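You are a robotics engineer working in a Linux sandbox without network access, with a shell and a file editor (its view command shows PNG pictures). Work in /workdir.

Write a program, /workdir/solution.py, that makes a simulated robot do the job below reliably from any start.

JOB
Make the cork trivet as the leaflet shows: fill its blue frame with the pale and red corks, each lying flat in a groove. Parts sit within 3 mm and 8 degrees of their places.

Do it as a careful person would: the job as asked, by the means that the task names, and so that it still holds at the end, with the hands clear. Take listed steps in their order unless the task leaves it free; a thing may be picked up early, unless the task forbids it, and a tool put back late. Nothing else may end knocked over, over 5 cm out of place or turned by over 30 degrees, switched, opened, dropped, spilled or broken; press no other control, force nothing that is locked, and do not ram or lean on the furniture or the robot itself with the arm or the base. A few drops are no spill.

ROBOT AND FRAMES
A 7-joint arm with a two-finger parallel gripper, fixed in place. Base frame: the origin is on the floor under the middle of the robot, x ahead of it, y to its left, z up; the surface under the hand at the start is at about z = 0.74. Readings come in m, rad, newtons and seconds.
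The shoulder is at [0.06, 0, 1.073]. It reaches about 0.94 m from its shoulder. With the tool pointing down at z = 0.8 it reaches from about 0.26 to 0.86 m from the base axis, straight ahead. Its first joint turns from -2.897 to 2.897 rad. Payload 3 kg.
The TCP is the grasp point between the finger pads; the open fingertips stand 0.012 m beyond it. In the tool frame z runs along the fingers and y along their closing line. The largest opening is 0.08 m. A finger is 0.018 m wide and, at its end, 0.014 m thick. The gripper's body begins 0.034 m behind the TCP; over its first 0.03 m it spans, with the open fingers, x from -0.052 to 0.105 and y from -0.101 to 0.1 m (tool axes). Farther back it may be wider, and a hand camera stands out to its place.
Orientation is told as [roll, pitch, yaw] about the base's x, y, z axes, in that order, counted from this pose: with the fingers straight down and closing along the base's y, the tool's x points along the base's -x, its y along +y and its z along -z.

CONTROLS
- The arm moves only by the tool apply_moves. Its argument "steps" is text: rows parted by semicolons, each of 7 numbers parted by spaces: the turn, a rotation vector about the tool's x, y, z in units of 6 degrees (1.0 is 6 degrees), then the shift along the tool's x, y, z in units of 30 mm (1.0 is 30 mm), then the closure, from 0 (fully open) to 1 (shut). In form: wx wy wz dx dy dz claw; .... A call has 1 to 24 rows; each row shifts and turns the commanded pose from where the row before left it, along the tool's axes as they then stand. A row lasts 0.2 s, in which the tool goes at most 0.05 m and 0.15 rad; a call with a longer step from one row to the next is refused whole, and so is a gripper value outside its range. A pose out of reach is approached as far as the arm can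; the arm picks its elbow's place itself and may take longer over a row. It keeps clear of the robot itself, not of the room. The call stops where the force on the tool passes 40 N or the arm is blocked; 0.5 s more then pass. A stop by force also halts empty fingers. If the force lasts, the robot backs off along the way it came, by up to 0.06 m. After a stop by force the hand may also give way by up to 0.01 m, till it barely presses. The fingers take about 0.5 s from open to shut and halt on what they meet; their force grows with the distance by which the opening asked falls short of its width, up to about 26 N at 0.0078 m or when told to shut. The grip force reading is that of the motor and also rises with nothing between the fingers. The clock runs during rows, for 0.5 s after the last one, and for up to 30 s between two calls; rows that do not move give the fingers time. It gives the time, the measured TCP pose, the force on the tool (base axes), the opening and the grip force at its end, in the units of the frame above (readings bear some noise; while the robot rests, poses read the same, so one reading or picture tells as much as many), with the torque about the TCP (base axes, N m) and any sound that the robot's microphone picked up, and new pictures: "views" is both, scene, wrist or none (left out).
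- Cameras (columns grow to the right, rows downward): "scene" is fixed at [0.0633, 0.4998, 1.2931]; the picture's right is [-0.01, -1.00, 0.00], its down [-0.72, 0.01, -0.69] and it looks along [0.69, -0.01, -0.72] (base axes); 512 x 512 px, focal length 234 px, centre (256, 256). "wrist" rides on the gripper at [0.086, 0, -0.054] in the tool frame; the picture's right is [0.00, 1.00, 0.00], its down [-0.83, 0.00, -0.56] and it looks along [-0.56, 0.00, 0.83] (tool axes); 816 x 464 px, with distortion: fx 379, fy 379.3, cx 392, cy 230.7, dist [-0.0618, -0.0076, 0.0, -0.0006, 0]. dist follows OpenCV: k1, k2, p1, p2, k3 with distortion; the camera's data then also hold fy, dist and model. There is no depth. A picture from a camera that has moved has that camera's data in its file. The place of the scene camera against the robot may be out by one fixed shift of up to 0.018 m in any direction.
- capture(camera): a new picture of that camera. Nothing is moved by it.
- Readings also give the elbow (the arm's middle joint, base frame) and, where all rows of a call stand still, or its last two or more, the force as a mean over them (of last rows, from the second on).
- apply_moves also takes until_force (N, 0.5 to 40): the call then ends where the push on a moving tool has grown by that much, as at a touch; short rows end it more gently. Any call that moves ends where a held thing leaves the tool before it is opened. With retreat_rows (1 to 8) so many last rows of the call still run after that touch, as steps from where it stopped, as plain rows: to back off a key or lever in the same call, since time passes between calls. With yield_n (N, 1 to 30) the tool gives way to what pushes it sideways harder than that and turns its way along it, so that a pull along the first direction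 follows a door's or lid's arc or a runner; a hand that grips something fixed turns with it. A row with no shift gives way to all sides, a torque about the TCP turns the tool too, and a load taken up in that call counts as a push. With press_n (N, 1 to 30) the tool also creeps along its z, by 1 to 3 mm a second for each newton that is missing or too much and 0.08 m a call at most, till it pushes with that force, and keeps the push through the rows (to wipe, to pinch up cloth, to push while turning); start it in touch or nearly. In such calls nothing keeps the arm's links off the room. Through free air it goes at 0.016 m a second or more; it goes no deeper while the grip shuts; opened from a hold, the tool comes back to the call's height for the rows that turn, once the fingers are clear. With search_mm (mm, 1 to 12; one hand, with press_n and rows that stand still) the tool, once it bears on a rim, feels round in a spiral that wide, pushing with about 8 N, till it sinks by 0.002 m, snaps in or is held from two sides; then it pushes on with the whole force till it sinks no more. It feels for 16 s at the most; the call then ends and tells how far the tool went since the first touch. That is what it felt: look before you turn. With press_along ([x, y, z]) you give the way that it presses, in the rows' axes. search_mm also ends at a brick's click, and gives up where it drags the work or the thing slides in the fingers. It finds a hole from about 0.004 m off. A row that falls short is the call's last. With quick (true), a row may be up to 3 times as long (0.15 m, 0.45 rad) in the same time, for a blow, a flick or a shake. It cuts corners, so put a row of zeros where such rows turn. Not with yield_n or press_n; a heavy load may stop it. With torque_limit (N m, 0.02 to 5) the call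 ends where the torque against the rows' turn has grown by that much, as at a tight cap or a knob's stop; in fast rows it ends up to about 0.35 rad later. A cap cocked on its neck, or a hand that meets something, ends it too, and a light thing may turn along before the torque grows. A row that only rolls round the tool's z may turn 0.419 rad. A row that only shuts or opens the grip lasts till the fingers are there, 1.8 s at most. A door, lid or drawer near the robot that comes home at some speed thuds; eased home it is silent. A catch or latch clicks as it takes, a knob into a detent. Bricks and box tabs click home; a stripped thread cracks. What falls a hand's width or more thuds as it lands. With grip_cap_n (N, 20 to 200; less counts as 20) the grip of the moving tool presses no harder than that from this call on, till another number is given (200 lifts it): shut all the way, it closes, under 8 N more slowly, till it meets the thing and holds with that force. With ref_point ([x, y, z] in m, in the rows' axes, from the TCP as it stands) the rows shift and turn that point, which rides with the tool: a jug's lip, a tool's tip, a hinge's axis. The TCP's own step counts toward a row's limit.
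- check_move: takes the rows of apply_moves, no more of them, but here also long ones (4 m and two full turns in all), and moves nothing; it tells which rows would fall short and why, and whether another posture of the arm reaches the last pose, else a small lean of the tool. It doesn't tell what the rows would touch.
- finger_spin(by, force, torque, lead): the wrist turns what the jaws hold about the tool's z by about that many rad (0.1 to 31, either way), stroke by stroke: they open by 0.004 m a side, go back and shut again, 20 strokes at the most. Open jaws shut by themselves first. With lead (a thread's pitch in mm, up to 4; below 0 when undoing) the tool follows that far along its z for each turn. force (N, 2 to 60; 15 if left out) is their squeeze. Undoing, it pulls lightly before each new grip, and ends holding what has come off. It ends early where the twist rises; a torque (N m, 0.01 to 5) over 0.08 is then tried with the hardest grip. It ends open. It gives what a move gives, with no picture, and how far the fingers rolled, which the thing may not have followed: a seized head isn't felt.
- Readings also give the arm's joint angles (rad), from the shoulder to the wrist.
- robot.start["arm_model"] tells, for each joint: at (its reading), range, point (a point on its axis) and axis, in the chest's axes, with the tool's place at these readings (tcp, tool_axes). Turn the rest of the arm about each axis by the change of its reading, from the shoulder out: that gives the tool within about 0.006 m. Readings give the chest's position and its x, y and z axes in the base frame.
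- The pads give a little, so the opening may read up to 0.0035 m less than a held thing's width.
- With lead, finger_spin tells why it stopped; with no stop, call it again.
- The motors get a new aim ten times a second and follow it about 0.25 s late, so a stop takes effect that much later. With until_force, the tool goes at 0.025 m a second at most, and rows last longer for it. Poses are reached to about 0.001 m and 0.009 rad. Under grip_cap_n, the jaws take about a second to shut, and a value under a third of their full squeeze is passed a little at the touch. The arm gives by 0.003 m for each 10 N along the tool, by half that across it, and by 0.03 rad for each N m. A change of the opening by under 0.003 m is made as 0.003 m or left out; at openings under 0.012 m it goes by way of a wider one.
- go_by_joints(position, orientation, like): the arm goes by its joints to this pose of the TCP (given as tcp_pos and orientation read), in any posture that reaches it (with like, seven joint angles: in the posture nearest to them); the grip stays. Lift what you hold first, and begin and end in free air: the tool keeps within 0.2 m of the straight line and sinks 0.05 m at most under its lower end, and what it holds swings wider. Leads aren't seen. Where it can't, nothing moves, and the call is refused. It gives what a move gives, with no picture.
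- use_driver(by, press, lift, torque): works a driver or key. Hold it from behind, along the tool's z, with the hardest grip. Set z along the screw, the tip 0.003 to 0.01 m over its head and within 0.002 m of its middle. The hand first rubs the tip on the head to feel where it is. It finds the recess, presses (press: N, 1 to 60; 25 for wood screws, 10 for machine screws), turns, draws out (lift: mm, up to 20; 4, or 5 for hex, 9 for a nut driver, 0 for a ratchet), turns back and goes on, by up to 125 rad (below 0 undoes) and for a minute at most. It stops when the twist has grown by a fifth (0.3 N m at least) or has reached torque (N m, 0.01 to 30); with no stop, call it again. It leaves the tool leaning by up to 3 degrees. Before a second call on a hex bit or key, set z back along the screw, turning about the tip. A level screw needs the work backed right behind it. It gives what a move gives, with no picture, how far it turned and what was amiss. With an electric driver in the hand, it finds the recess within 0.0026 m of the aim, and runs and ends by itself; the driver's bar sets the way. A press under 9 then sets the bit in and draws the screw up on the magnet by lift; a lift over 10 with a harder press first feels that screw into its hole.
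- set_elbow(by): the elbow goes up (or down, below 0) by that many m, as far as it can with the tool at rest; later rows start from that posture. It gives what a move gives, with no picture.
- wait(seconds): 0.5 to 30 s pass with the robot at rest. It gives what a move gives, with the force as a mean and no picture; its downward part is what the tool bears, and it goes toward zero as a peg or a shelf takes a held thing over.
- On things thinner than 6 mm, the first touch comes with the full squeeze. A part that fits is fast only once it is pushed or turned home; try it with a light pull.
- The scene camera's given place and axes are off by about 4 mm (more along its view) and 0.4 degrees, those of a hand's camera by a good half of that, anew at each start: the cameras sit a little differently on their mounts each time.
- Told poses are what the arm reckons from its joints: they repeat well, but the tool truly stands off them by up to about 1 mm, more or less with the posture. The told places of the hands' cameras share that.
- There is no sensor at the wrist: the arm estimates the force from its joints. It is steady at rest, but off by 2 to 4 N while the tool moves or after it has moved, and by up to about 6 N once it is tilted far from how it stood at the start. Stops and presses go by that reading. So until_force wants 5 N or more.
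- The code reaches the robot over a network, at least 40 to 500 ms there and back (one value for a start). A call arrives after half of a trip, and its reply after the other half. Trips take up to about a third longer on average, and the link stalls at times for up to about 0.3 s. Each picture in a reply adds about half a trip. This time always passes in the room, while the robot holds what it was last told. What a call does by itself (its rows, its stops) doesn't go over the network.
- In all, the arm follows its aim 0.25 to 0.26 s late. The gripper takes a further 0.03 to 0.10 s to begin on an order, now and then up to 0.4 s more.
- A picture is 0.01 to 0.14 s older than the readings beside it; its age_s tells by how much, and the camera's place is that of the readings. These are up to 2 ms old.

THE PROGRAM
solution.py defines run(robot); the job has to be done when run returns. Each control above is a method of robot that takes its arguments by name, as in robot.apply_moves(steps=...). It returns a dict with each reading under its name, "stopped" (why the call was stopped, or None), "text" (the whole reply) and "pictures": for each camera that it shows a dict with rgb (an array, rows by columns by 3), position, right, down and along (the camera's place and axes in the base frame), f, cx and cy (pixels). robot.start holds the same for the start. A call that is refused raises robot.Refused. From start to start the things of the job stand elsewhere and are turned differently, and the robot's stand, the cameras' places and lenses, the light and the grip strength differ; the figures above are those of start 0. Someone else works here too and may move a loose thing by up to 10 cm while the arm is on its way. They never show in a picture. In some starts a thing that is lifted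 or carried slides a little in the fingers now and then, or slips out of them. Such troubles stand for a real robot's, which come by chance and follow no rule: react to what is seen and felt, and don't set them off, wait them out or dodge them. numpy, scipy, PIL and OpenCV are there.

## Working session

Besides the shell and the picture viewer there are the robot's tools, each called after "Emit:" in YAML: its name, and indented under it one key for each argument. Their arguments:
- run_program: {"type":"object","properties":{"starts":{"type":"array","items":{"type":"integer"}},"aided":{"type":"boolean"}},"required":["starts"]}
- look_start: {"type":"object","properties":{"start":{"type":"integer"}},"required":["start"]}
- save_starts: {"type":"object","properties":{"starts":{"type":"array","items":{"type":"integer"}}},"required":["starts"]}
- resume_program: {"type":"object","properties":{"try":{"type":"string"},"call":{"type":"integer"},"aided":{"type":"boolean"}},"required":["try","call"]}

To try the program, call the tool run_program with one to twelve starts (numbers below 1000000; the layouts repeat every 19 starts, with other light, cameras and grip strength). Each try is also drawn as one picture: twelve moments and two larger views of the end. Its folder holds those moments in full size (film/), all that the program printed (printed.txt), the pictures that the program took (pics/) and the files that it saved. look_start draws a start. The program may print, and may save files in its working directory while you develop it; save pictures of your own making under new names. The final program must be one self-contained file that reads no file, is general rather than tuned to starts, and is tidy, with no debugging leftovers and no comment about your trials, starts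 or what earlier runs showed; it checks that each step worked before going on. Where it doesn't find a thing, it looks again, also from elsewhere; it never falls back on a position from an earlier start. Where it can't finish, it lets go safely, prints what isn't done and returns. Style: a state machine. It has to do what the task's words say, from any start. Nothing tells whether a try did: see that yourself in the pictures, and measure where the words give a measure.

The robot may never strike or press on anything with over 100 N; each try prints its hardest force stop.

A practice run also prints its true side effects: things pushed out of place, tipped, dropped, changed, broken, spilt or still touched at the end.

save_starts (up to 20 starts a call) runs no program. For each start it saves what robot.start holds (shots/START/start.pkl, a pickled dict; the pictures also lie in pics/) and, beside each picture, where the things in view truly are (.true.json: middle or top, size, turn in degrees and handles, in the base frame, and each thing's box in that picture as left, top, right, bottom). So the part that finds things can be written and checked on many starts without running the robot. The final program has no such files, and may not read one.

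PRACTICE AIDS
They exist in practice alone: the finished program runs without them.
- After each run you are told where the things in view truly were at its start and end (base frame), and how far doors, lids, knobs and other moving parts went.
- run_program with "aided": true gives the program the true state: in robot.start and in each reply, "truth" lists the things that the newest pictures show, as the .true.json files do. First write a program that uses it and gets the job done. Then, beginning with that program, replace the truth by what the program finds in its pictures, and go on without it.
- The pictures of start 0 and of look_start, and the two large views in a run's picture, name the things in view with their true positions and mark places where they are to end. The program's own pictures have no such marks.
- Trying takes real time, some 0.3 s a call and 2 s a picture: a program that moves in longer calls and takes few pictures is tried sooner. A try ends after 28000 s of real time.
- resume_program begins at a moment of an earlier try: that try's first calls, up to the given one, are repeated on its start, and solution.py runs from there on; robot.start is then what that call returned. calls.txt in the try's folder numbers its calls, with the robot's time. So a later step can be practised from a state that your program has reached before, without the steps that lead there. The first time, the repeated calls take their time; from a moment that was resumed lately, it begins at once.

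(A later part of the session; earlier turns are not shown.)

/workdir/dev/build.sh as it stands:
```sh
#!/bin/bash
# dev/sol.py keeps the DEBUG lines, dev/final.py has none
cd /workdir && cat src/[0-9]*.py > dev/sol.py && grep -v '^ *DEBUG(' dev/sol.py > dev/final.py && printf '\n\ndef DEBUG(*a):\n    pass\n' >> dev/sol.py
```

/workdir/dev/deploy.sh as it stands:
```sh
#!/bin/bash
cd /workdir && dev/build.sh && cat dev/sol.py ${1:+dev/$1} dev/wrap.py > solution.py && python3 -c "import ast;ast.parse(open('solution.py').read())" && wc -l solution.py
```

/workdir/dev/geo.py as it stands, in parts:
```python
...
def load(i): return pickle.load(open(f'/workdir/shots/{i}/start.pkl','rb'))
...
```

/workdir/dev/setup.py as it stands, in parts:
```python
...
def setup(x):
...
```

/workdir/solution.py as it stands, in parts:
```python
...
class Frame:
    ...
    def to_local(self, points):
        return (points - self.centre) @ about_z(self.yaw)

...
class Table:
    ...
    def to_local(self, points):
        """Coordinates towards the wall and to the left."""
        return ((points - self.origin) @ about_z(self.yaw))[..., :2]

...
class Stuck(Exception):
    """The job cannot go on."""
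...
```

Emit:
run_program:
  starts: [190002,380003,570004,760007,950008,95010,285012,475013,665016,855017,57001,133009]

```text
start 190002: the program ran to its end; ended at 425 s after 197 calls; force stops 0; side effects: none; picture: runs/020_start190002/film.png
truly, at the start (base frame, m): trivet frame middle [0.485, 0.378, 0.75], turned 55.0 degrees; pale cork middle [0.681, 0.331, 0.751], turned 40.0 degrees; pale cork middle [0.563, 0.256, 0.751], turned 81.0 degrees; pale cork middle [0.506, 0.626, 0.751], turned -139.0 degrees; pale cork middle [0.649, 0.162, 0.751], turned -152.0 degrees; pale cork middle [0.49, 0.583, 0.751], turned -129.0 degrees; pale cork middle [0.701, 0.218, 0.751], turned 42.0 degrees; pale cork middle [0.856, 0.196, 0.751], turned 34.0 degrees; pale cork middle [0.676, 0.079, 0.751], turned -111.0 degrees; pale cork middle [0.803, 0.165, 0.751], turned -9.0 degrees; pale cork middle [0.429, 0.625, 0.751], turned 167.0 degrees; red cork middle [0.282, 0.615, 0.751], turned 71.0 degrees; red cork middle [0.33, 0.43, 0.751], turned -144.0 degrees; red cork middle [0.631, 0.3, 0.751], turned 61.0 degrees; red cork middle [0.376, 0.485, 0.751], turned 8.0 degrees; red cork middle [0.352, 0.64, 0.751], turned 1.0 degrees
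truly, at the end (base frame, m): trivet frame middle [0.485, 0.378, 0.75], turned 55.0 degrees; pale cork middle [0.475, 0.385, 0.758], turned 145.0 degrees; pale cork middle [0.567, 0.383, 0.758], turned -154.0 degrees; pale cork middle [0.403, 0.373, 0.758], turned 145.0 degrees; pale cork middle [0.508, 0.298, 0.758], turned -154.0 degrees; pale cork middle [0.422, 0.358, 0.758], turned -35.0 degrees; pale cork middle [0.487, 0.313, 0.758], turned -35.0 degrees; pale cork middle [0.462, 0.457, 0.758], turned 145.0 degrees; pale cork middle [0.495, 0.37, 0.758], turned -35.0 degrees; pale cork middle [0.483, 0.442, 0.758], turned -154.0 degrees; pale cork middle [0.546, 0.397, 0.758], turned -154.0 degrees; red cork middle [0.447, 0.326, 0.758], turned 55.0 degrees; red cork middle [0.535, 0.359, 0.758], turned 55.0 degrees; red cork middle [0.519, 0.338, 0.758], turned -154.0 degrees; red cork middle [0.507, 0.41, 0.758], turned 55.0 degrees; red cork middle [0.435, 0.397, 0.758], turned -154.0 degrees
All corks lie in their grooves.

start 380003: the program ran to its end; ended at 435 s after 187 calls; force stops 0; side effects: none; picture: runs/020_start380003/film.png
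truly, at the start (base frame, m): trivet frame middle [0.582, 0.238, 0.75], turned -33.0 degrees; pale cork middle [0.731, 0.175, 0.751], turned 24.0 degrees; pale cork middle [0.658, 0.075, 0.751], turned 63.0 degrees; pale cork middle [0.454, 0.474, 0.751], turned -98.0 degrees; pale cork middle [0.721, 0.042, 0.751], turned -131.0 degrees; pale cork middle [0.516, 0.397, 0.751], turned -144.0 degrees; pale cork middle [0.776, 0.071, 0.751], turned 56.0 degrees; pale cork middle [0.856, 0.056, 0.751], turned 28.0 degrees; pale cork middle [0.783, -0.07, 0.751], turned -138.0 degrees; pale cork middle [0.811, 0.007, 0.751], turned 20.0 degrees; pale cork middle [0.432, 0.412, 0.751], turned -163.0 degrees; red cork middle [0.384, 0.458, 0.751], turned 58.0 degrees; red cork middle [0.427, 0.284, 0.751], turned -160.0 degrees; red cork middle [0.711, 0.116, 0.751], turned 49.0 degrees; red cork middle [0.488, 0.351, 0.751], turned 43.0 degrees; red cork middle [0.334, 0.512, 0.751], turned 10.0 degrees
truly, at the end (base frame, m): trivet frame middle [0.582, 0.238, 0.75], turned -33.0 degrees; pale cork middle [0.56, 0.298, 0.758], turned -123.0 degrees; pale cork middle [0.575, 0.227, 0.758], turned 112.0 degrees; pale cork middle [0.59, 0.156, 0.758], turned 112.0 degrees; pale cork middle [0.518, 0.234, 0.758], turned 112.0 degrees; pale cork middle [0.574, 0.321, 0.758], turned 112.0 degrees; pale cork middle [0.661, 0.264, 0.758], turned 112.0 degrees; pale cork middle [0.605, 0.178, 0.758], turned -123.0 degrees; pale cork middle [0.589, 0.249, 0.758], turned 112.0 degrees; pale cork middle [0.647, 0.243, 0.758], turned 112.0 degrees; pale cork middle [0.503, 0.212, 0.758], turned -123.0 degrees; red cork middle [0.564, 0.188, 0.758], turned 112.0 degrees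; red cork middle [0.549, 0.259, 0.758], turned -33.0 degrees; red cork middle [0.621, 0.275, 0.758], turned 147.0 degrees; red cork middle [0.6, 0.288, 0.758], turned -33.0 degrees; red cork middle [0.543, 0.202, 0.758], turned 147.0 degrees
All corks lie in their grooves.

start 570004: the program ran to its end; ended at 383 s after 176 calls; force stops 0; side effects: none; picture: runs/020_start570004/film.png
truly, at the start (base frame, m): trivet frame middle [0.443, 0.398, 0.75], turned 138.0 degrees; pale cork middle [0.608, 0.326, 0.751], turned 57.0 degrees; pale cork middle [0.515, 0.211, 0.751], turned 43.0 degrees; pale cork middle [0.327, 0.594, 0.751], turned -113.0 degrees; pale cork middle [0.584, 0.157, 0.751], turned -113.0 degrees; pale cork middle [0.378, 0.525, 0.751], turned -126.0 degrees; pale cork middle [0.636, 0.216, 0.751], turned 58.0 degrees; pale cork middle [0.776, 0.27, 0.751], turned 19.0 degrees; pale cork middle [0.655, 0.072, 0.751], turned -125.0 degrees; pale cork middle [0.706, 0.141, 0.751], turned -11.0 degrees; red cork middle [0.317, 0.452, 0.751], turned -139.0 degrees; red cork middle [0.537, 0.267, 0.751], turned 78.0 degrees; red cork middle [0.338, 0.497, 0.751], turned 26.0 degrees; red cork middle [0.272, 0.716, 0.751], turned 59.0 degrees; red cork middle [0.703, 0.256, 0.751], turned 48.0 degrees; trivet leaflet middle [0.588, 0.501, 0.887], turned -47.0 degrees
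truly, at the end (base frame, m): trivet frame middle [0.443, 0.398, 0.75], turned 138.0 degrees; pale cork middle [0.456, 0.335, 0.758], turned -132.0 degrees; pale cork middle [0.525, 0.411, 0.758], turned -124.0 degrees; pale cork middle [0.432, 0.462, 0.758], turned 48.0 degrees; pale cork middle [0.434, 0.389, 0.758], turned -124.0 degrees; pale cork middle [0.449, 0.481, 0.758], turned -124.0 degrees; pale cork middle [0.508, 0.391, 0.758], turned -124.0 degrees; pale cork middle [0.438, 0.316, 0.758], turned 48.0 degrees; pale cork middle [0.362, 0.386, 0.758], turned 47.0 degrees; pale cork middle [0.379, 0.404, 0.758], turned 48.0 degrees; pale cork middle [0.452, 0.407, 0.758], turned -124.0 degrees; red cork middle [0.395, 0.441, 0.758], turned -123.0 degrees; red cork middle [0.471, 0.372, 0.758], turned 138.0 degrees; red cork middle [0.487, 0.428, 0.758], turned 138.0 degrees; red cork middle [0.415, 0.424, 0.758], turned -42.0 degrees; red cork middle [0.49, 0.355, 0.758], turned 138.0 degrees
All corks lie in their grooves.

start 760007: the program ran to its end; ended at 407 s after 180 calls; force stops 0; side effects: none; picture: runs/020_start760007/film.png
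truly, at the start (base frame, m): trivet frame middle [0.513, 0.372, 0.75], turned -45.0 degrees; pale cork middle [0.682, 0.321, 0.751], turned 13.0 degrees; pale cork middle [0.557, 0.218, 0.751], turned 59.0 degrees; pale cork middle [0.385, 0.59, 0.751], turned -113.0 degrees; pale cork middle [0.654, 0.186, 0.751], turned -153.0 degrees; pale cork middle [0.447, 0.555, 0.751], turned -128.0 degrees; pale cork middle [0.802, 0.283, 0.751], turned 33.0 degrees; pale cork middle [0.833, 0.221, 0.751], turned 6.0 degrees; pale cork middle [0.677, 0.081, 0.751], turned -141.0 degrees; pale cork middle [0.774, 0.114, 0.751], turned 49.0 degrees; pale cork middle [0.348, 0.537, 0.751], turned -146.0 degrees; red cork middle [0.287, 0.615, 0.751], turned 29.0 degrees; red cork middle [0.386, 0.443, 0.751], turned -135.0 degrees; red cork middle [0.607, 0.259, 0.751], turned 57.0 degrees; red cork middle [0.436, 0.476, 0.751], turned 20.0 degrees; red cork middle [0.396, 0.676, 0.751], turned 21.0 degrees
truly, at the end (base frame, m): trivet frame middle [0.513, 0.372, 0.75], turned -45.0 degrees; pale cork middle [0.43, 0.362, 0.758], turned 46.0 degrees; pale cork middle [0.503, 0.435, 0.758], turned 54.0 degrees; pale cork middle [0.521, 0.381, 0.758], turned 51.0 degrees; pale cork middle [0.595, 0.382, 0.758], turned 46.0 degrees; pale cork middle [0.504, 0.362, 0.758], turned 49.0 degrees; pale cork middle [0.505, 0.29, 0.758], turned 46.0 degrees; pale cork middle [0.523, 0.308, 0.758], turned 45.0 degrees; pale cork middle [0.577, 0.363, 0.758], turned 45.0 degrees; pale cork middle [0.449, 0.38, 0.758], turned 45.0 degrees; pale cork middle [0.521, 0.454, 0.758], turned 56.0 degrees; red cork middle [0.486, 0.326, 0.758], turned -45.0 degrees; red cork middle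 [0.485, 0.398, 0.758], turned 138.0 degrees; red cork middle [0.539, 0.417, 0.758], turned 135.0 degrees; red cork middle [0.558, 0.399, 0.758], turned 135.0 degrees; red cork middle [0.468, 0.344, 0.758], turned 137.0 degrees
All corks lie in their grooves.

start 950008: the program ran to its end; ended at 399 s after 187 calls; force stops 0; side effects: none; picture: runs/020_start950008/film.png
truly, at the start (base frame, m): trivet frame middle [0.483, 0.363, 0.75], turned -60.0 degrees; pale cork middle [0.669, 0.285, 0.751], turned 45.0 degrees; pale cork middle [0.54, 0.195, 0.751], turned 58.0 degrees; pale cork middle [0.362, 0.57, 0.751], turned -145.0 degrees; pale cork middle [0.622, 0.137, 0.751], turned -148.0 degrees; pale cork middle [0.407, 0.511, 0.751], turned -146.0 degrees; pale cork middle [0.675, 0.176, 0.751], turned 47.0 degrees; pale cork middle [0.843, 0.232, 0.751], turned 19.0 degrees; pale cork middle [0.681, 0.055, 0.751], turned -100.0 degrees; pale cork middle [0.817, 0.158, 0.751], turned 54.0 degrees; pale cork middle [0.315, 0.512, 0.751], turned -164.0 degrees; red cork middle [0.234, 0.619, 0.751], turned 48.0 degrees; red cork middle [0.331, 0.413, 0.751], turned -121.0 degrees; red cork middle [0.628, 0.231, 0.751], turned 31.0 degrees; red cork middle [0.373, 0.462, 0.751], turned 26.0 degrees; red cork middle [0.303, 0.658, 0.751], turned 27.0 degrees
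truly, at the end (base frame, m): trivet frame middle [0.483, 0.363, 0.75], turned -60.0 degrees; pale cork middle [0.424, 0.39, 0.758], turned -150.0 degrees; pale cork middle [0.565, 0.35, 0.758], turned -139.0 degrees; pale cork middle [0.491, 0.427, 0.758], turned -138.0 degrees; pale cork middle [0.542, 0.338, 0.758], turned -138.0 degrees; pale cork middle [0.514, 0.44, 0.758], turned 30.0 degrees; pale cork middle [0.472, 0.358, 0.758], turned 30.0 degrees; pale cork middle [0.452, 0.287, 0.758], turned 30.0 degrees; pale cork middle [0.475, 0.299, 0.758], turned 30.0 degrees; pale cork middle [0.402, 0.376, 0.758], turned 30.0 degrees; pale cork middle [0.495, 0.37, 0.758], turned 30.0 degrees; red cork middle [0.502, 0.33, 0.758], turned -135.0 degrees; red cork middle [0.432, 0.35, 0.758], turned 120.0 degrees; red cork middle [0.522, 0.401, 0.758], turned 120.0 degrees; red cork middle [0.534, 0.378, 0.758], turned -136.0 degrees; red cork middle [0.444, 0.326, 0.758], turned -59.0 degrees
Recovering from trouble in the state carry: stopped in row 9: the held thing left the tool; the commanded pose is now the measured one.
All corks lie in their grooves.

start 95010: the program ran to its end; ended at 1161 s after 490 calls; force stops 0; side effects: none; picture: runs/020_start95010/film.png
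truly, at the start (base frame, m): trivet frame middle [0.554, 0.352, 0.75], turned 117.0 degrees; pale cork middle [0.736, 0.279, 0.751], turned 62.0 degrees; pale cork middle [0.607, 0.197, 0.751], turned 51.0 degrees; pale cork middle [0.425, 0.566, 0.751], turned -119.0 degrees; pale cork middle [0.671, 0.104, 0.751], turned -124.0 degrees; pale cork middle [0.485, 0.507, 0.751], turned -122.0 degrees; pale cork middle [0.737, 0.189, 0.751], turned 50.0 degrees; pale cork middle [0.893, 0.278, 0.751], turned 33.0 degrees; pale cork middle [0.73, 0.03, 0.751], turned -120.0 degrees; pale cork middle [0.761, 0.115, 0.751], turned 27.0 degrees; pale cork middle [0.372, 0.524, 0.751], turned -140.0 degrees; red cork middle [0.433, 0.661, 0.751], turned 41.0 degrees; red cork middle [0.389, 0.432, 0.751], turned -139.0 degrees; red cork middle [0.658, 0.238, 0.751], turned 50.0 degrees; red cork middle [0.452, 0.458, 0.751], turned 29.0 degrees; red cork middle [0.323, 0.615, 0.751], turned 46.0 degrees
truly, at the end (base frame, m): trivet frame middle [0.554, 0.352, 0.75], turned 117.0 degrees; pale cork middle [0.544, 0.288, 0.758], turned -153.0 degrees; pale cork middle [0.635, 0.335, 0.758], turned -136.0 degrees; pale cork middle [0.565, 0.415, 0.758], turned -135.0 degrees; pale cork middle [0.497, 0.38, 0.758], turned 27.0 degrees; pale cork middle [0.588, 0.427, 0.758], turned -135.0 degrees; pale cork middle [0.613, 0.323, 0.758], turned 27.0 degrees; pale cork middle [0.474, 0.369, 0.758], turned 27.0 degrees; pale cork middle [0.543, 0.346, 0.758], turned -136.0 degrees; pale cork middle [0.566, 0.358, 0.758], turned -136.0 degrees; red cork middle [0.433, 0.661, 0.751], turned 41.0 degrees; red cork middle [0.536, 0.386, 0.758], turned -135.0 degrees;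 red cork middle [0.606, 0.363, 0.758], turned -135.0 degrees; red cork middle [0.594, 0.386, 0.758], turned -135.0 degrees; red cork middle [0.571, 0.317, 0.758], turned -135.0 degrees; red cork middle [0.583, 0.295, 0.758], turned 117.0 degrees
Recovering from trouble in the state grasp: the fingers missed the cork.
Recovering from trouble in the state grasp: the fingers missed the cork.
Recovering from trouble in the state grasp: the fingers missed the cork.
Recovering from trouble in the state grasp: the fingers missed the cork.
Recovering from trouble in the state grasp: the fingers missed the cork.
Recovering from trouble in the state grasp: the fingers missed the cork.
Recovering from trouble in the state grasp: the fingers missed the cork.
Recovering from trouble in the state grasp: the fingers missed the cork.
Recovering from trouble in the state grasp: the fingers missed the cork.
Recovering from trouble in the state grasp: the fingers missed the cork.
Recovering from trouble in the state grasp: the fingers missed the cork.
Recovering from trouble in the state grasp: the fingers missed the cork.
Recovering from trouble in the state grasp: the fingers missed the cork.
Recovering from trouble in the state grasp: the fingers missed the cork.
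Recovering from trouble in the state grasp: the fingers missed the cork.
Recovering from trouble in the state grasp: the fingers missed the cork.
Recovering from trouble in the state grasp: the fingers missed the cork.
Recovering from trouble in the state grasp: the fingers missed the cork.
Recovering from trouble in the state grasp: the fingers missed the cork.
Recovering from trouble in the state grasp: the fingers missed the cork.
Recovering from trouble in the state grasp: the fingers missed the cork.
Recovering from trouble in the state grasp: the fingers missed the cork.
Recovering from trouble in the state grasp: the fingers missed the cork.
Recovering from trouble in the state grasp: the fingers missed the cork.
Recovering from trouble in the state grasp: the fingers missed the cork.
Recovering from trouble in the state grasp: the fingers missed the cork.
Recovering from trouble in the state grasp: the fingers missed the cork.
Recovering from trouble in the state grasp: the fingers missed the cork.
Recovering from trouble in the state grasp: the fingers missed the cork.
Recovering from trouble in the state grasp: the fingers missed the cork.
Recovering from trouble in the state grasp: the fingers missed the cork.
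Giving up: no progress in the state choose.
Not done: a pale cork of step 6, a red cork of step 7, a red cork of step 7.

start 285012: the program ran to its end; ended at 519 s after 227 calls; force stops 0; side effects: none; picture: runs/020_start285012/film.png
truly, at the start (base frame, m): trivet frame middle [0.549, 0.406, 0.75], turned -136.0 degrees; pale cork middle [0.711, 0.351, 0.751], turned 33.0 degrees; pale cork middle [0.63, 0.272, 0.751], turned 63.0 degrees; pale cork middle [0.511, 0.714, 0.751], turned -83.0 degrees; pale cork middle [0.672, 0.187, 0.751], turned -144.0 degrees; pale cork middle [0.483, 0.582, 0.751], turned -124.0 degrees; pale cork middle [0.701, 0.233, 0.751], turned 64.0 degrees; pale cork middle [0.894, 0.28, 0.751], turned 14.0 degrees; pale cork middle [0.761, 0.105, 0.751], turned -165.0 degrees; pale cork middle [0.838, 0.202, 0.751], turned 5.0 degrees; pale cork middle [0.372, 0.57, 0.751], turned -147.0 degrees; red cork middle [0.411, 0.627, 0.751], turned 89.0 degrees; red cork middle [0.399, 0.477, 0.751], turned -168.0 degrees; red cork middle [0.666, 0.32, 0.751], turned 47.0 degrees; red cork middle [0.462, 0.52, 0.751], turned 23.0 degrees; red cork middle [0.386, 0.696, 0.751], turned 59.0 degrees
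truly, at the end (base frame, m): trivet frame middle [0.549, 0.406, 0.75], turned -136.0 degrees; pale cork middle [0.538, 0.343, 0.758], turned 134.0 degrees; pale cork middle [0.486, 0.399, 0.758], turned -46.0 degrees; pale cork middle [0.613, 0.413, 0.758], turned -47.0 degrees; pale cork middle [0.56, 0.47, 0.758], turned -47.0 degrees; pale cork middle [0.54, 0.416, 0.758], turned 134.0 degrees; pale cork middle [0.542, 0.489, 0.758], turned 134.0 degrees; pale cork middle [0.631, 0.395, 0.758], turned -46.0 degrees; pale cork middle [0.558, 0.397, 0.758], turned -46.0 degrees; pale cork middle [0.556, 0.325, 0.758], turned 134.0 degrees; pale cork middle [0.467, 0.417, 0.758], turned -106.0 degrees; red cork middle [0.577, 0.433, 0.758], turned -105.0 degrees; red cork middle [0.504, 0.434, 0.758], turned -105.0 degrees; red cork middle [0.521, 0.38, 0.758], turned 44.0 degrees; red cork middle [0.523, 0.452, 0.758], turned -105.0 degrees; red cork middle [0.595, 0.378, 0.758], turned 44.0 degrees
All corks lie in their grooves.

start 475013: the program ran to its end; ended at 403 s after 177 calls; force stops 0; side effects: none; picture: runs/020_start475013/film.png
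truly, at the start (base frame, m): trivet frame middle [0.497, 0.368, 0.75], turned 53.0 degrees; pale cork middle [0.674, 0.325, 0.751], turned 41.0 degrees; pale cork middle [0.55, 0.215, 0.751], turned 71.0 degrees; pale cork middle [0.411, 0.636, 0.751], turned -121.0 degrees; pale cork middle [0.617, 0.183, 0.751], turned -129.0 degrees; pale cork middle [0.456, 0.535, 0.751], turned -111.0 degrees; pale cork middle [0.693, 0.187, 0.751], turned 49.0 degrees; pale cork middle [0.851, 0.288, 0.751], turned 39.0 degrees; pale cork middle [0.688, 0.121, 0.751], turned -104.0 degrees; pale cork middle [0.836, 0.234, 0.751], turned 38.0 degrees; pale cork middle [0.359, 0.579, 0.751], turned -162.0 degrees; red cork middle [0.284, 0.63, 0.751], turned 53.0 degrees; red cork middle [0.358, 0.462, 0.751], turned -132.0 degrees; red cork middle [0.604, 0.273, 0.751], turned 23.0 degrees; red cork middle [0.407, 0.5, 0.751], turned 12.0 degrees; red cork middle [0.374, 0.707, 0.751], turned 37.0 degrees
truly, at the end (base frame, m): trivet frame middle [0.497, 0.368, 0.75], turned 53.0 degrees; pale cork middle [0.58, 0.372, 0.758], turned -64.0 degrees; pale cork middle [0.518, 0.288, 0.758], turned -77.0 degrees; pale cork middle [0.436, 0.35, 0.758], turned 143.0 degrees; pale cork middle [0.498, 0.304, 0.758], turned -37.0 degrees; pale cork middle [0.559, 0.386, 0.758], turned -37.0 degrees; pale cork middle [0.508, 0.361, 0.758], turned -38.0 degrees; pale cork middle [0.415, 0.365, 0.758], turned 143.0 degrees; pale cork middle [0.497, 0.433, 0.758], turned -37.0 degrees; pale cork middle [0.476, 0.449, 0.758], turned 143.0 degrees; pale cork middle [0.487, 0.376, 0.758], turned -37.0 degrees; red cork middle [0.459, 0.317, 0.758], turned 53.0 degrees; red cork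 middle [0.546, 0.348, 0.758], turned -136.0 degrees; red cork middle [0.53, 0.327, 0.758], turned -137.0 degrees; red cork middle [0.52, 0.4, 0.758], turned -137.0 degrees; red cork middle [0.463, 0.41, 0.758], turned -127.0 degrees
All corks lie in their grooves.

start 665016: the program ran to its end; ended at 382 s after 175 calls; force stops 0; side effects: none; picture: runs/020_start665016/film.png
truly, at the start (base frame, m): trivet frame middle [0.49, 0.335, 0.75], turned -117.0 degrees; pale cork middle [0.659, 0.271, 0.751], turned 63.0 degrees; pale cork middle [0.563, 0.18, 0.751], turned 72.0 degrees; pale cork middle [0.351, 0.571, 0.751], turned -140.0 degrees; pale cork middle [0.61, 0.114, 0.751], turned -121.0 degrees; pale cork middle [0.411, 0.523, 0.751], turned -136.0 degrees; pale cork middle [0.655, 0.154, 0.751], turned 28.0 degrees; pale cork middle [0.802, 0.163, 0.751], turned 44.0 degrees; pale cork middle [0.681, 0.059, 0.751], turned -157.0 degrees; pale cork middle [0.727, 0.119, 0.751], turned 26.0 degrees; pale cork middle [0.297, 0.508, 0.751], turned -153.0 degrees; red cork middle [0.258, 0.598, 0.751], turned 64.0 degrees; red cork middle [0.323, 0.43, 0.751], turned -160.0 degrees; red cork middle [0.595, 0.229, 0.751], turned 77.0 degrees; red cork middle [0.384, 0.475, 0.751], turned 13.0 degrees; red cork middle [0.319, 0.652, 0.751], turned 48.0 degrees
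truly, at the end (base frame, m): trivet frame middle [0.49, 0.335, 0.75], turned -117.0 degrees; pale cork middle [0.409, 0.318, 0.758], turned 153.0 degrees; pale cork middle [0.57, 0.352, 0.758], turned 153.0 degrees; pale cork middle [0.479, 0.341, 0.758], turned -168.0 degrees; pale cork middle [0.547, 0.363, 0.758], turned 153.0 degrees; pale cork middle [0.501, 0.271, 0.758], turned -27.0 degrees; pale cork middle [0.523, 0.26, 0.758], turned -16.0 degrees; pale cork middle [0.432, 0.307, 0.758], turned -27.0 degrees; pale cork middle [0.457, 0.41, 0.758], turned -27.0 degrees; pale cork middle [0.48, 0.399, 0.758], turned -27.0 degrees; pale cork middle [0.501, 0.328, 0.758], turned 166.0 degrees; red cork middle [0.46, 0.278, 0.758], turned 63.0 degrees; red cork middle [0.508, 0.369, 0.758], turned 155.0 degrees; red cork middle [0.53, 0.3, 0.758], turned 72.0 degrees; red cork middle [0.542, 0.323, 0.758], turned 63.0 degrees; red cork middle [0.473, 0.301, 0.758], turned 63.0 degrees
All corks lie in their grooves.

start 855017: the program ran to its end; ended at 393 s after 191 calls; force stops 0; side effects: none; picture: runs/020_start855017/film.png
truly, at the start (base frame, m): trivet frame middle [0.545, 0.289, 0.75], turned -150.0 degrees; pale cork middle [0.69, 0.219, 0.751], turned 60.0 degrees; pale cork middle [0.587, 0.11, 0.751], turned 53.0 degrees; pale cork middle [0.441, 0.505, 0.751], turned -116.0 degrees; pale cork middle [0.681, 0.07, 0.751], turned -168.0 degrees; pale cork middle [0.474, 0.427, 0.751], turned -135.0 degrees; pale cork middle [0.742, 0.092, 0.751], turned 51.0 degrees; pale cork middle [0.886, 0.167, 0.751], turned 10.0 degrees; pale cork middle [0.736, 0.019, 0.751], turned -148.0 degrees; pale cork middle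 [0.813, 0.065, 0.751], turned 14.0 degrees; pale cork middle [0.396, 0.437, 0.751], turned -158.0 degrees; red cork middle [0.333, 0.526, 0.751], turned 59.0 degrees; red cork middle [0.378, 0.346, 0.751], turned -166.0 degrees; red cork middle [0.663, 0.163, 0.751], turned 47.0 degrees; red cork middle [0.444, 0.391, 0.751], turned 26.0 degrees; red cork middle [0.36, 0.611, 0.751], turned -8.0 degrees
truly, at the end (base frame, m): trivet frame middle [0.545, 0.289, 0.75], turned -150.0 degrees; pale cork middle [0.538, 0.3, 0.758], turned 31.0 degrees; pale cork middle [0.481, 0.296, 0.758], turned 31.0 degrees; pale cork middle [0.609, 0.282, 0.758], turned 120.0 degrees; pale cork middle [0.552, 0.278, 0.758], turned 31.0 degrees; pale cork middle [0.467, 0.318, 0.758], turned 31.0 degrees; pale cork middle [0.57, 0.348, 0.758], turned 31.0 degrees; pale cork middle [0.623, 0.259, 0.758], turned -60.0 degrees; pale cork middle [0.533, 0.208, 0.758], turned 120.0 degrees; pale cork middle [0.521, 0.229, 0.758], turned -60.0 degrees; pale cork middle [0.557, 0.371, 0.758], turned 31.0 degrees; red cork middle [0.578, 0.308, 0.758], turned -150.0 degrees; red cork middle [0.507, 0.327, 0.758], turned -150.0 degrees; red cork middle [0.512, 0.27, 0.758], turned 31.0 degrees; red cork middle [0.529, 0.34, 0.758], turned -150.0 degrees; red cork middle [0.56, 0.238, 0.758], turned -150.0 degrees
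All corks lie in their grooves.

start 57001: the program ran to its end; ended at 444 s after 203 calls; force stops 0; side effects: none; picture: runs/020_start57001/film.png
truly, at the start (base frame, m): trivet frame middle [0.545, 0.394, 0.75], turned 136.0 degrees; pale cork middle [0.709, 0.323, 0.751], turned 57.0 degrees; pale cork middle [0.61, 0.227, 0.751], turned 58.0 degrees; pale cork middle [0.379, 0.608, 0.751], turned -112.0 degrees; pale cork middle [0.57, 0.194, 0.751], turned -137.0 degrees; pale cork middle [0.476, 0.565, 0.751], turned -108.0 degrees; pale cork middle [0.694, 0.233, 0.751], turned 61.0 degrees; pale cork middle [0.864, 0.278, 0.751], turned 14.0 degrees; pale cork middle [0.667, 0.117, 0.751], turned -93.0 degrees; pale cork middle [0.849, 0.216, 0.751], turned 58.0 degrees; pale cork middle [0.359, 0.544, 0.751], turned -150.0 degrees; red cork middle [0.363, 0.714, 0.751], turned 61.0 degrees; red cork middle [0.42, 0.333, 0.751], turned -161.0 degrees; red cork middle [0.625, 0.283, 0.751], turned 64.0 degrees; red cork middle [0.375, 0.425, 0.751], turned -4.0 degrees; red cork middle [0.315, 0.642, 0.751], turned 43.0 degrees
truly, at the end (base frame, m): trivet frame middle [0.545, 0.394, 0.75], turned 136.0 degrees; pale cork middle [0.536, 0.386, 0.758], turned -134.0 degrees; pale cork middle [0.534, 0.458, 0.758], turned -99.0 degrees; pale cork middle [0.48, 0.402, 0.758], turned -104.0 degrees; pale cork middle [0.627, 0.405, 0.758], turned 46.0 degrees; pale cork middle [0.538, 0.312, 0.758], turned -134.0 degrees; pale cork middle [0.609, 0.387, 0.758], turned -112.0 degrees; pale cork middle [0.555, 0.33, 0.758], turned -134.0 degrees; pale cork middle [0.554, 0.404, 0.758], turned 46.0 degrees; pale cork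 middle [0.462, 0.384, 0.758], turned -134.0 degrees; pale cork middle [0.552, 0.477, 0.758], turned -97.0 degrees; red cork middle [0.518, 0.348, 0.758], turned -118.0 degrees; red cork middle [0.517, 0.421, 0.758], turned -44.0 degrees; red cork middle [0.589, 0.423, 0.758], turned 136.0 degrees; red cork middle [0.571, 0.441, 0.758], turned 136.0 degrees; red cork middle [0.592, 0.35, 0.758], turned -111.0 degrees
Recovering from trouble in the state carry: stopped in row 14: the held thing left the tool; the commanded pose is now the measured one.
All corks lie in their grooves.

start 133009: the program ran to its end; ended at 428 s after 178 calls; force stops 0; side effects: none; picture: runs/020_start133009/film.png
truly, at the start (base frame, m): trivet frame middle [0.547, 0.337, 0.75], turned -59.0 degrees; pale cork middle [0.721, 0.287, 0.751], turned 30.0 degrees; pale cork middle [0.603, 0.192, 0.751], turned 53.0 degrees; pale cork middle [0.435, 0.551, 0.751], turned -98.0 degrees; pale cork middle [0.683, 0.128, 0.751], turned -108.0 degrees; pale cork middle [0.504, 0.521, 0.751], turned -137.0 degrees; pale cork middle [0.717, 0.171, 0.751], turned 37.0 degrees; pale cork middle [0.888, 0.217, 0.751], turned 51.0 degrees; pale cork middle [0.736, 0.078, 0.751], turned -108.0 degrees; pale cork middle [0.823, 0.094, 0.751], turned 24.0 degrees; pale cork middle [0.4, 0.513, 0.751], turned -140.0 degrees; red cork middle [0.338, 0.559, 0.751], turned 95.0 degrees; red cork middle [0.406, 0.411, 0.751], turned -137.0 degrees; red cork middle [0.671, 0.245, 0.751], turned 52.0 degrees; red cork middle [0.469, 0.485, 0.751], turned 38.0 degrees; red cork middle [0.343, 0.668, 0.751], turned 23.0 degrees
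truly, at the end (base frame, m): trivet frame middle [0.547, 0.337, 0.75], turned -59.0 degrees; pale cork middle [0.577, 0.414, 0.758], turned -135.0 degrees; pale cork middle [0.63, 0.325, 0.758], turned -135.0 degrees; pale cork middle [0.541, 0.273, 0.758], turned 31.0 degrees; pale cork middle [0.559, 0.344, 0.758], turned 31.0 degrees; pale cork middle [0.465, 0.349, 0.758], turned -149.0 degrees; pale cork middle [0.608, 0.312, 0.758], turned 31.0 degrees; pale cork middle [0.518, 0.26, 0.758], turned 31.0 degrees; pale cork middle [0.488, 0.362, 0.758], turned 31.0 degrees; pale cork middle [0.537, 0.331, 0.758], turned -135.0 degrees; pale cork middle [0.555, 0.402, 0.758], turned -135.0 degrees; red cork middle [0.568, 0.304, 0.758], turned -135.0 degrees; red cork middle [0.527, 0.371, 0.758], turned 120.0 degrees; red cork middle [0.598, 0.353, 0.758], turned -135.0 degrees; red cork middle [0.586, 0.374, 0.758], turned 121.0 degrees; red cork middle [0.497, 0.322, 0.758], turned -135.0 degrees
All corks lie in their grooves.
```

```bash
cd /workdir/runs/020_start95010; ls; ls pics | grep png | tr '\n' ' ' | cut -c1-3000; echo; sed -n 150,200p calls.txt | tr '\n' ';'
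```

```text
calls.txt
film
film.png
pics
printed.txt
solution.py
000_scene.png 000_wrist.png 002_wrist.png 003_wrist.png 005_wrist.png 006_wrist.png 008_wrist.png 009_wrist.png 011_wrist.png 012_wrist.png 019_wrist.png 023_wrist.png 024_wrist.png 031_wrist.png 035_wrist.png 036_wrist.png 043_wrist.png 047_wrist.png 048_wrist.png 055_wrist.png 059_wrist.png 060_wrist.png 067_wrist.png 072_wrist.png 074_wrist.png 075_wrist.png 076_wrist.png 078_wrist.png 084_wrist.png 089_wrist.png 090_wrist.png 092_wrist.png 093_wrist.png 094_wrist.png 100_wrist.png 104_wrist.png 105_wrist.png 111_wrist.png 116_wrist.png 117_wrist.png 119_wrist.png 120_wrist.png 121_wrist.png 127_wrist.png 131_wrist.png 132_wrist.png 137_wrist.png 141_wrist.png 142_wrist.png 148_wrist.png 151_wrist.png 152_wrist.png 158_wrist.png 161_wrist.png 163_wrist.png 168_wrist.png 172_wrist.png 173_wrist.png 178_wrist.png 182_wrist.png 183_wrist.png 188_wrist.png 192_wrist.png 193_wrist.png 198_wrist.png 202_wrist.png 203_wrist.png 208_wrist.png 212_wrist.png 213_wrist.png 218_wrist.png 222_wrist.png 223_wrist.png 229_wrist.png 230_wrist.png 231_wrist.png 233_wrist.png 234_wrist.png 240_wrist.png 241_wrist.png 243_wrist.png 244_wrist.png 245_wrist.png 251_wrist.png 252_wrist.png 254_wrist.png 255_wrist.png 256_wrist.png 262_wrist.png 263_wrist.png 265_wrist.png 266_wrist.png 267_wrist.png 273_wrist.png 274_wrist.png 276_wrist.png 277_wrist.png 278_wrist.png 284_wrist.png 285_wrist.png 286_wrist.png 288_wrist.png 289_wrist.png 295_wrist.png 296_wrist.png 297_wrist.png 298_wrist.png 300_wrist.png 306_wrist.png 307_wrist.png 308_wrist.png 309_wrist.png 310_wrist.png 317_wrist.png 318_wrist.png 319_wrist.png 320_wrist.png 321_wrist.png 328_wrist.png 329_wrist.png 330_wrist.png 331_wrist.png 332_wrist.png 338_wrist.png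 339_wrist.png 340_wrist.png 342_wrist.png 343_wrist.png 349_wrist.png 350_wrist.png 351_wrist.png 352_wrist.png 353_wrist.png 360_wrist.png 361_wrist.png 362_wrist.png 363_wrist.png 364_wrist.png 370_wrist.png 371_wrist.png 373_wrist.png 374_wrist.png 375_wrist.png 381_wrist.png 382_wrist.png 383_wrist.png 384_wrist.png 385_wrist.png 392_wrist.png 393_wrist.png 394_wrist.png 395_wrist.png 396_wrist.png 402_wrist.png 403_wrist.png 404_wrist.png 405_wrist.png 407_wrist.png 413_wrist.png 414_wrist.png 415_wrist.png 416_wrist.png 417_wrist.png 423_wrist.png 424_wrist.png 426_wrist.png 427_wrist.png 428_wrist.png 434_wrist.png 435_wrist.png 436_wrist.png 437_wrist.png 438_wrist.png 445_wrist.png 446_wrist.png 447_wrist.png 448_wrist.png 449_wrist.png 455_wrist.png 456_wrist.png 457_wrist.png 458_wrist.png 459_wrist.png 466_wrist.png 467_wrist.png 468_wrist.png 469_wrist.png 470_wrist.png 476_wrist.png 477_wrist.png 478_wrist.png 479_wrist.png 480_wrist.png 487_wrist.png 488_wrist.png 489_wrist.png 490_wrist.png 491_wrist.png 497_wrist.png 498_wrist.png 499_wrist.png 500_wrist.png 501_wrist.png 508_wrist.png 509_wrist.png 510_wrist.png 511_wrist.png 512_wrist.png 518_wrist.png 519_wrist.png 520_wrist.png 521_wrist.png 522_wrist.png 528_wrist.png 529_

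150 318.1 s apply_moves;151 319.5 s apply_moves;152 324.5 s apply_moves;153 326.7 s apply_moves;154 327.7 s apply_moves;155 328.9 s apply_moves;156 331.7 s apply_moves;157 333.0 s apply_moves;158 335.4 s apply_moves;159 336.6 s apply_moves;160 338.0 s apply_moves;161 342.2 s apply_moves;162 344.6 s apply_moves;163 345.8 s apply_moves;164 347.0 s apply_moves;165 350.3 s apply_moves;166 351.5 s apply_moves;167 354.1 s apply_moves;168 355.8 s apply_moves;169 357.2 s apply_moves;170 362.4 s apply_moves;171 364.8 s apply_moves;172 366.0 s apply_moves;173 367.2 s apply_moves;174 369.8 s apply_moves;175 371.0 s apply_moves;176 373.4 s apply_moves;177 374.6 s apply_moves;178 376.0 s apply_moves;179 379.6 s apply_moves;180 382.1 s apply_moves;181 383.3 s apply_moves;182 384.5 s apply_moves;183 388.5 s apply_moves;184 389.6 s apply_moves;185 392.2 s apply_moves;186 393.4 s apply_moves;187 394.7 s apply_moves;188 396.1 s apply_moves;189 396.9 s apply_moves;190 401.1 s apply_moves;191 404.8 s apply_moves;192 407.7 s apply_moves;193 415.3 s apply_moves;194 416.4 s apply_moves;195 418.9 s apply_moves;196 420.1 s apply_moves;197 421.3 s apply_moves;198 422.7 s apply_moves;199 423.5 s apply_moves;200 427.0 s apply_moves;
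```

View /workdir/runs/020_start95010/film.png

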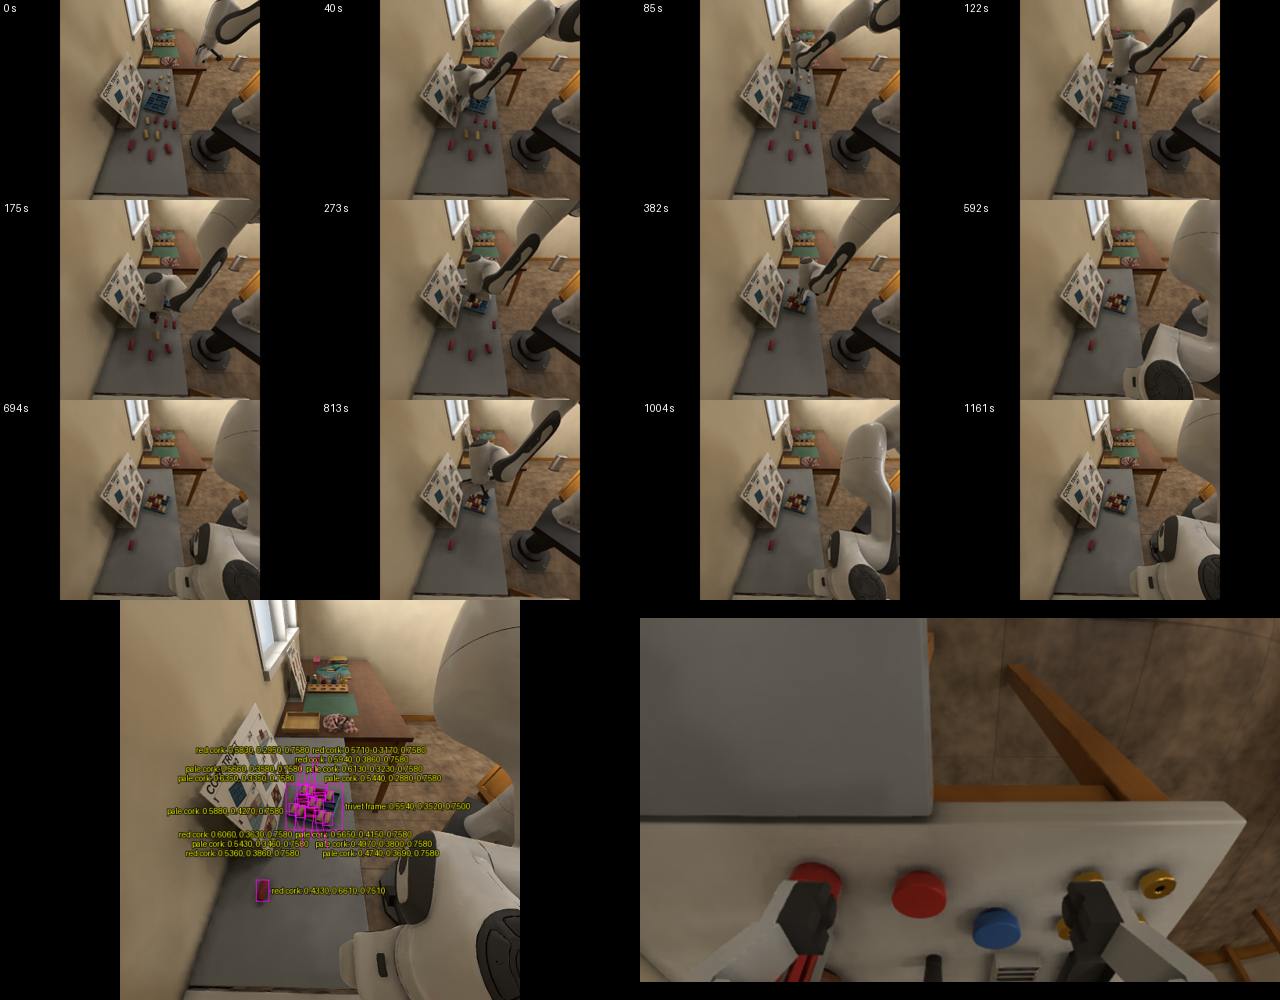

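```bash
cd /workdir; cat > dev/pics.py <<'EOF'
import sys,cv2,json,glob,numpy as np
d=sorted(glob.glob(f'/workdir/runs/{sys.argv[1]}*'))[0];ims=[]
for i in eval(sys.argv[2]):
    im=cv2.imread(f'{d}/pics/{i:03d}_wrist.png')[::-1,::-1].copy();j=json.load(open(f'{d}/pics/{i:03d}_wrist.json'))
    cv2.putText(im,f"{i} {np.round(j['position'],3)}",(5,25),0,.8,(0,255,255),2);ims.append(im)
n=int(sys.argv[3]);ims+=[ims[0]*0]*(-len(ims)%n)
im=np.vstack([np.hstack(ims[k:k+n]) for k in range(0,len(ims),n)]);s=float(sys.argv[4]) if len(sys.argv)>4 else 1
cv2.imwrite('/workdir/my/a.png',cv2.resize(im,None,fx=s,fy=s,interpolation=cv2.INTER_AREA))
EOF
python3 dev/pics.py 020_start95010 "[5,11,212,213,218,222,223,229,234]" 3 0.7
```

```text
(no output)
```

View /workdir/my/a.png

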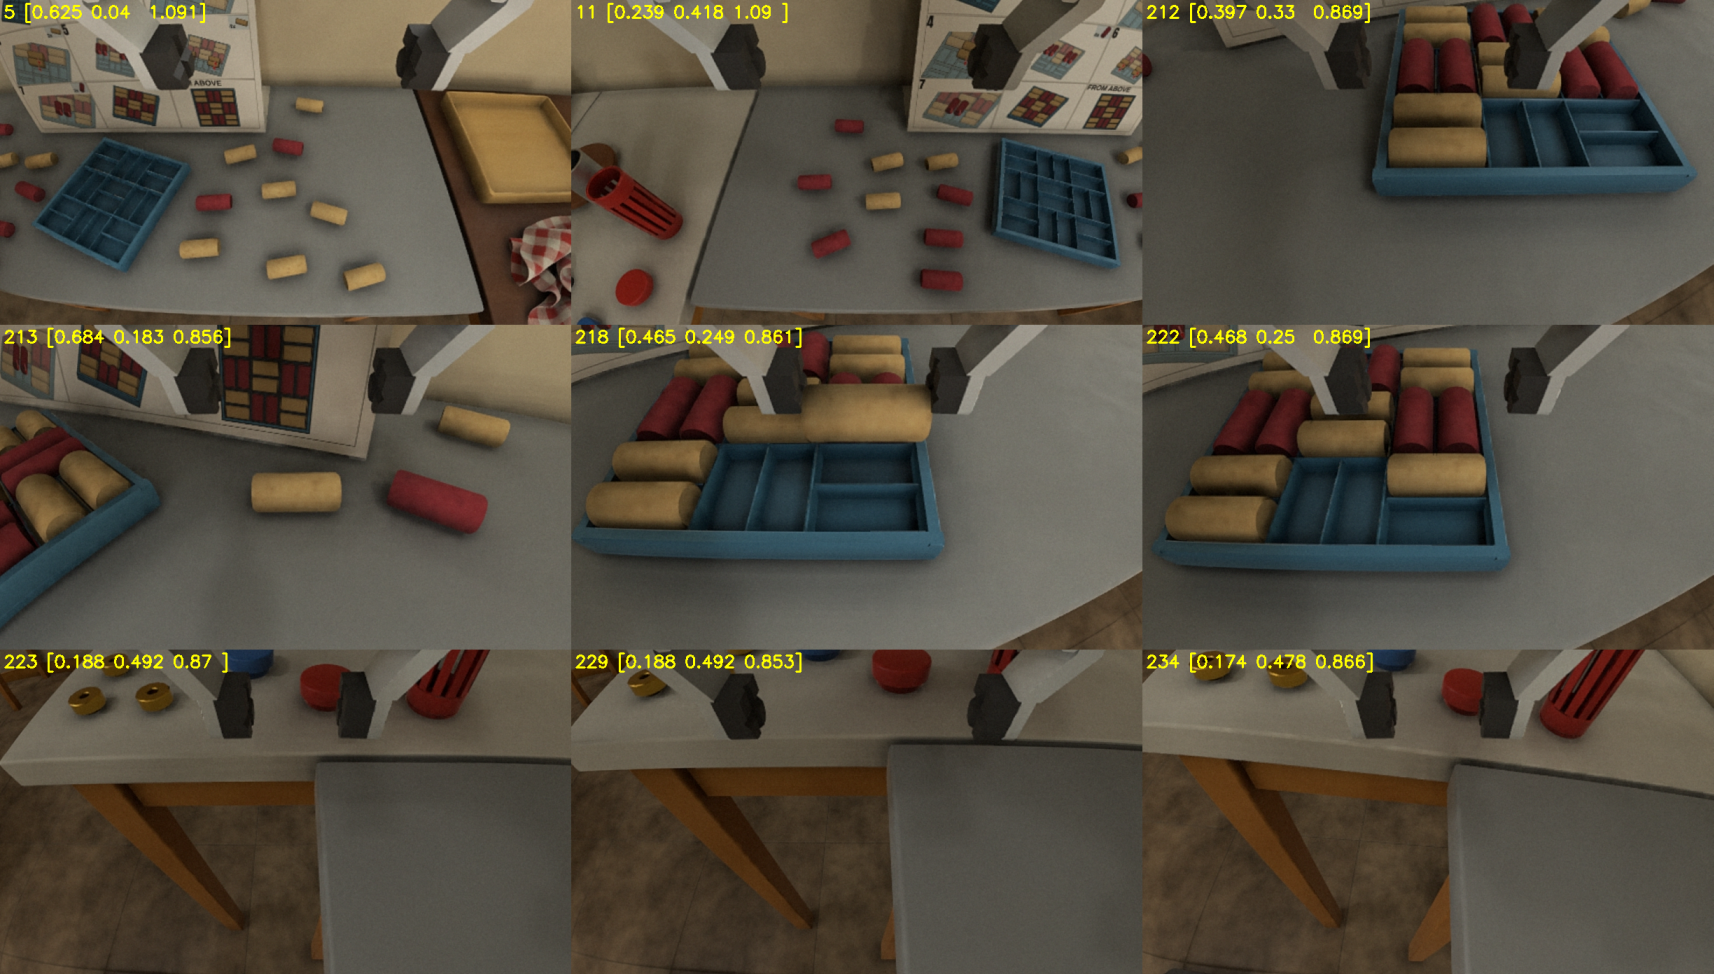

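```bash
cd /workdir; nproc; cp solution.py dev/final_v1.py; cat > dev/stop.py <<'EOF'


class Short(Job):
    def recover(self):
        if self.visits["recover"] >= 2:
            raise Stuck("enough")
        return super().recover()


def run(robot):
    Short(robot).run()
EOF
dev/deploy.sh stop.py; cd dev; cat > t_tables.py <<'EOF'
from setup import *
from multiprocessing import Pool
def f(d):
    try:
        L,j=setup(d);t=j.scene.table;lf=t.to_local(j.scene.leaflet.foot)
        return f"{os.path.basename(d):18s} depth {t.high[0]-t.low[0]:.3f} length {t.high[1]-t.low[1]:.3f} ends from leaflet {t.low[1]-lf[1]:.3f} {t.high[1]-lf[1]:.3f} from frame {t.low[1]:.3f} {t.high[1]:.3f} front {t.low[0]:.3f} wall-leaflet {t.high[0]-lf[0]:.3f} yaw {np.degrees(t.yaw):.1f} {np.degrees(j.scene.leaflet.yaw):.1f}"
    except Exception as e: return f"{d} {e!r}"
ds=[os.path.dirname(p) for p in sorted(glob.glob('/workdir/runs/01[2-9]*/log.pkl')) if '018_' not in p]
with Pool(4) as p:
    for r in p.imap(f,ds): print(r,flush=True)
EOF
OMP_NUM_THREADS=1 timeout 400 python3 t_tables.py > /tmp/tables.txt 2>&1 &
sleep 1; echo started
```

```text
2
1956 solution.py
started
```

Emit:
run_program:
  starts: [95010]
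  aided: true

```text
start 95010: the program ran to its end; ended at 431 s after 202 calls; force stops 0; side effects: none; picture: runs/021_start95010/film.png
truly, at the start (base frame, m): trivet frame middle [0.554, 0.352, 0.75], turned 117.0 degrees; pale cork middle [0.736, 0.279, 0.751], turned 62.0 degrees; pale cork middle [0.607, 0.197, 0.751], turned 51.0 degrees; pale cork middle [0.425, 0.566, 0.751], turned -119.0 degrees; pale cork middle [0.671, 0.104, 0.751], turned -124.0 degrees; pale cork middle [0.485, 0.507, 0.751], turned -122.0 degrees; pale cork middle [0.737, 0.189, 0.751], turned 50.0 degrees; pale cork middle [0.893, 0.278, 0.751], turned 33.0 degrees; pale cork middle [0.73, 0.03, 0.751], turned -120.0 degrees; pale cork middle [0.761, 0.115, 0.751], turned 27.0 degrees; pale cork middle [0.372, 0.524, 0.751], turned -140.0 degrees; red cork middle [0.433, 0.661, 0.751], turned 41.0 degrees; red cork middle [0.389, 0.432, 0.751], turned -139.0 degrees; red cork middle [0.658, 0.238, 0.751], turned 50.0 degrees; red cork middle [0.452, 0.458, 0.751], turned 29.0 degrees; red cork middle [0.323, 0.615, 0.751], turned 46.0 degrees
truly, at the end (base frame, m): trivet frame middle [0.554, 0.352, 0.75], turned 117.0 degrees; pale cork middle [0.544, 0.288, 0.758], turned 27.0 degrees; pale cork middle [0.635, 0.335, 0.758], turned -175.0 degrees; pale cork middle [0.565, 0.415, 0.758], turned -175.0 degrees; pale cork middle [0.497, 0.38, 0.758], turned 28.0 degrees; pale cork middle [0.589, 0.427, 0.758], turned -175.0 degrees; pale cork middle [0.612, 0.324, 0.758], turned 27.0 degrees; pale cork middle [0.521, 0.276, 0.758], turned 27.0 degrees; pale cork middle [0.474, 0.368, 0.758], turned 27.0 degrees; pale cork middle [0.542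, 0.346, 0.758], turned -153.0 degrees; pale cork middle [0.566, 0.358, 0.758], turned -175.0 degrees; red cork middle [0.502, 0.339, 0.758], turned -63.0 degrees; red cork middle [0.537, 0.386, 0.758], turned -176.0 degrees; red cork middle [0.606, 0.364, 0.758], turned -176.0 degrees; red cork middle [0.594, 0.386, 0.758], turned -176.0 degrees; red cork middle [0.571, 0.317, 0.758], turned -176.0 degrees
[202] All corks lie in their grooves. | calls 202 cpu 29
```

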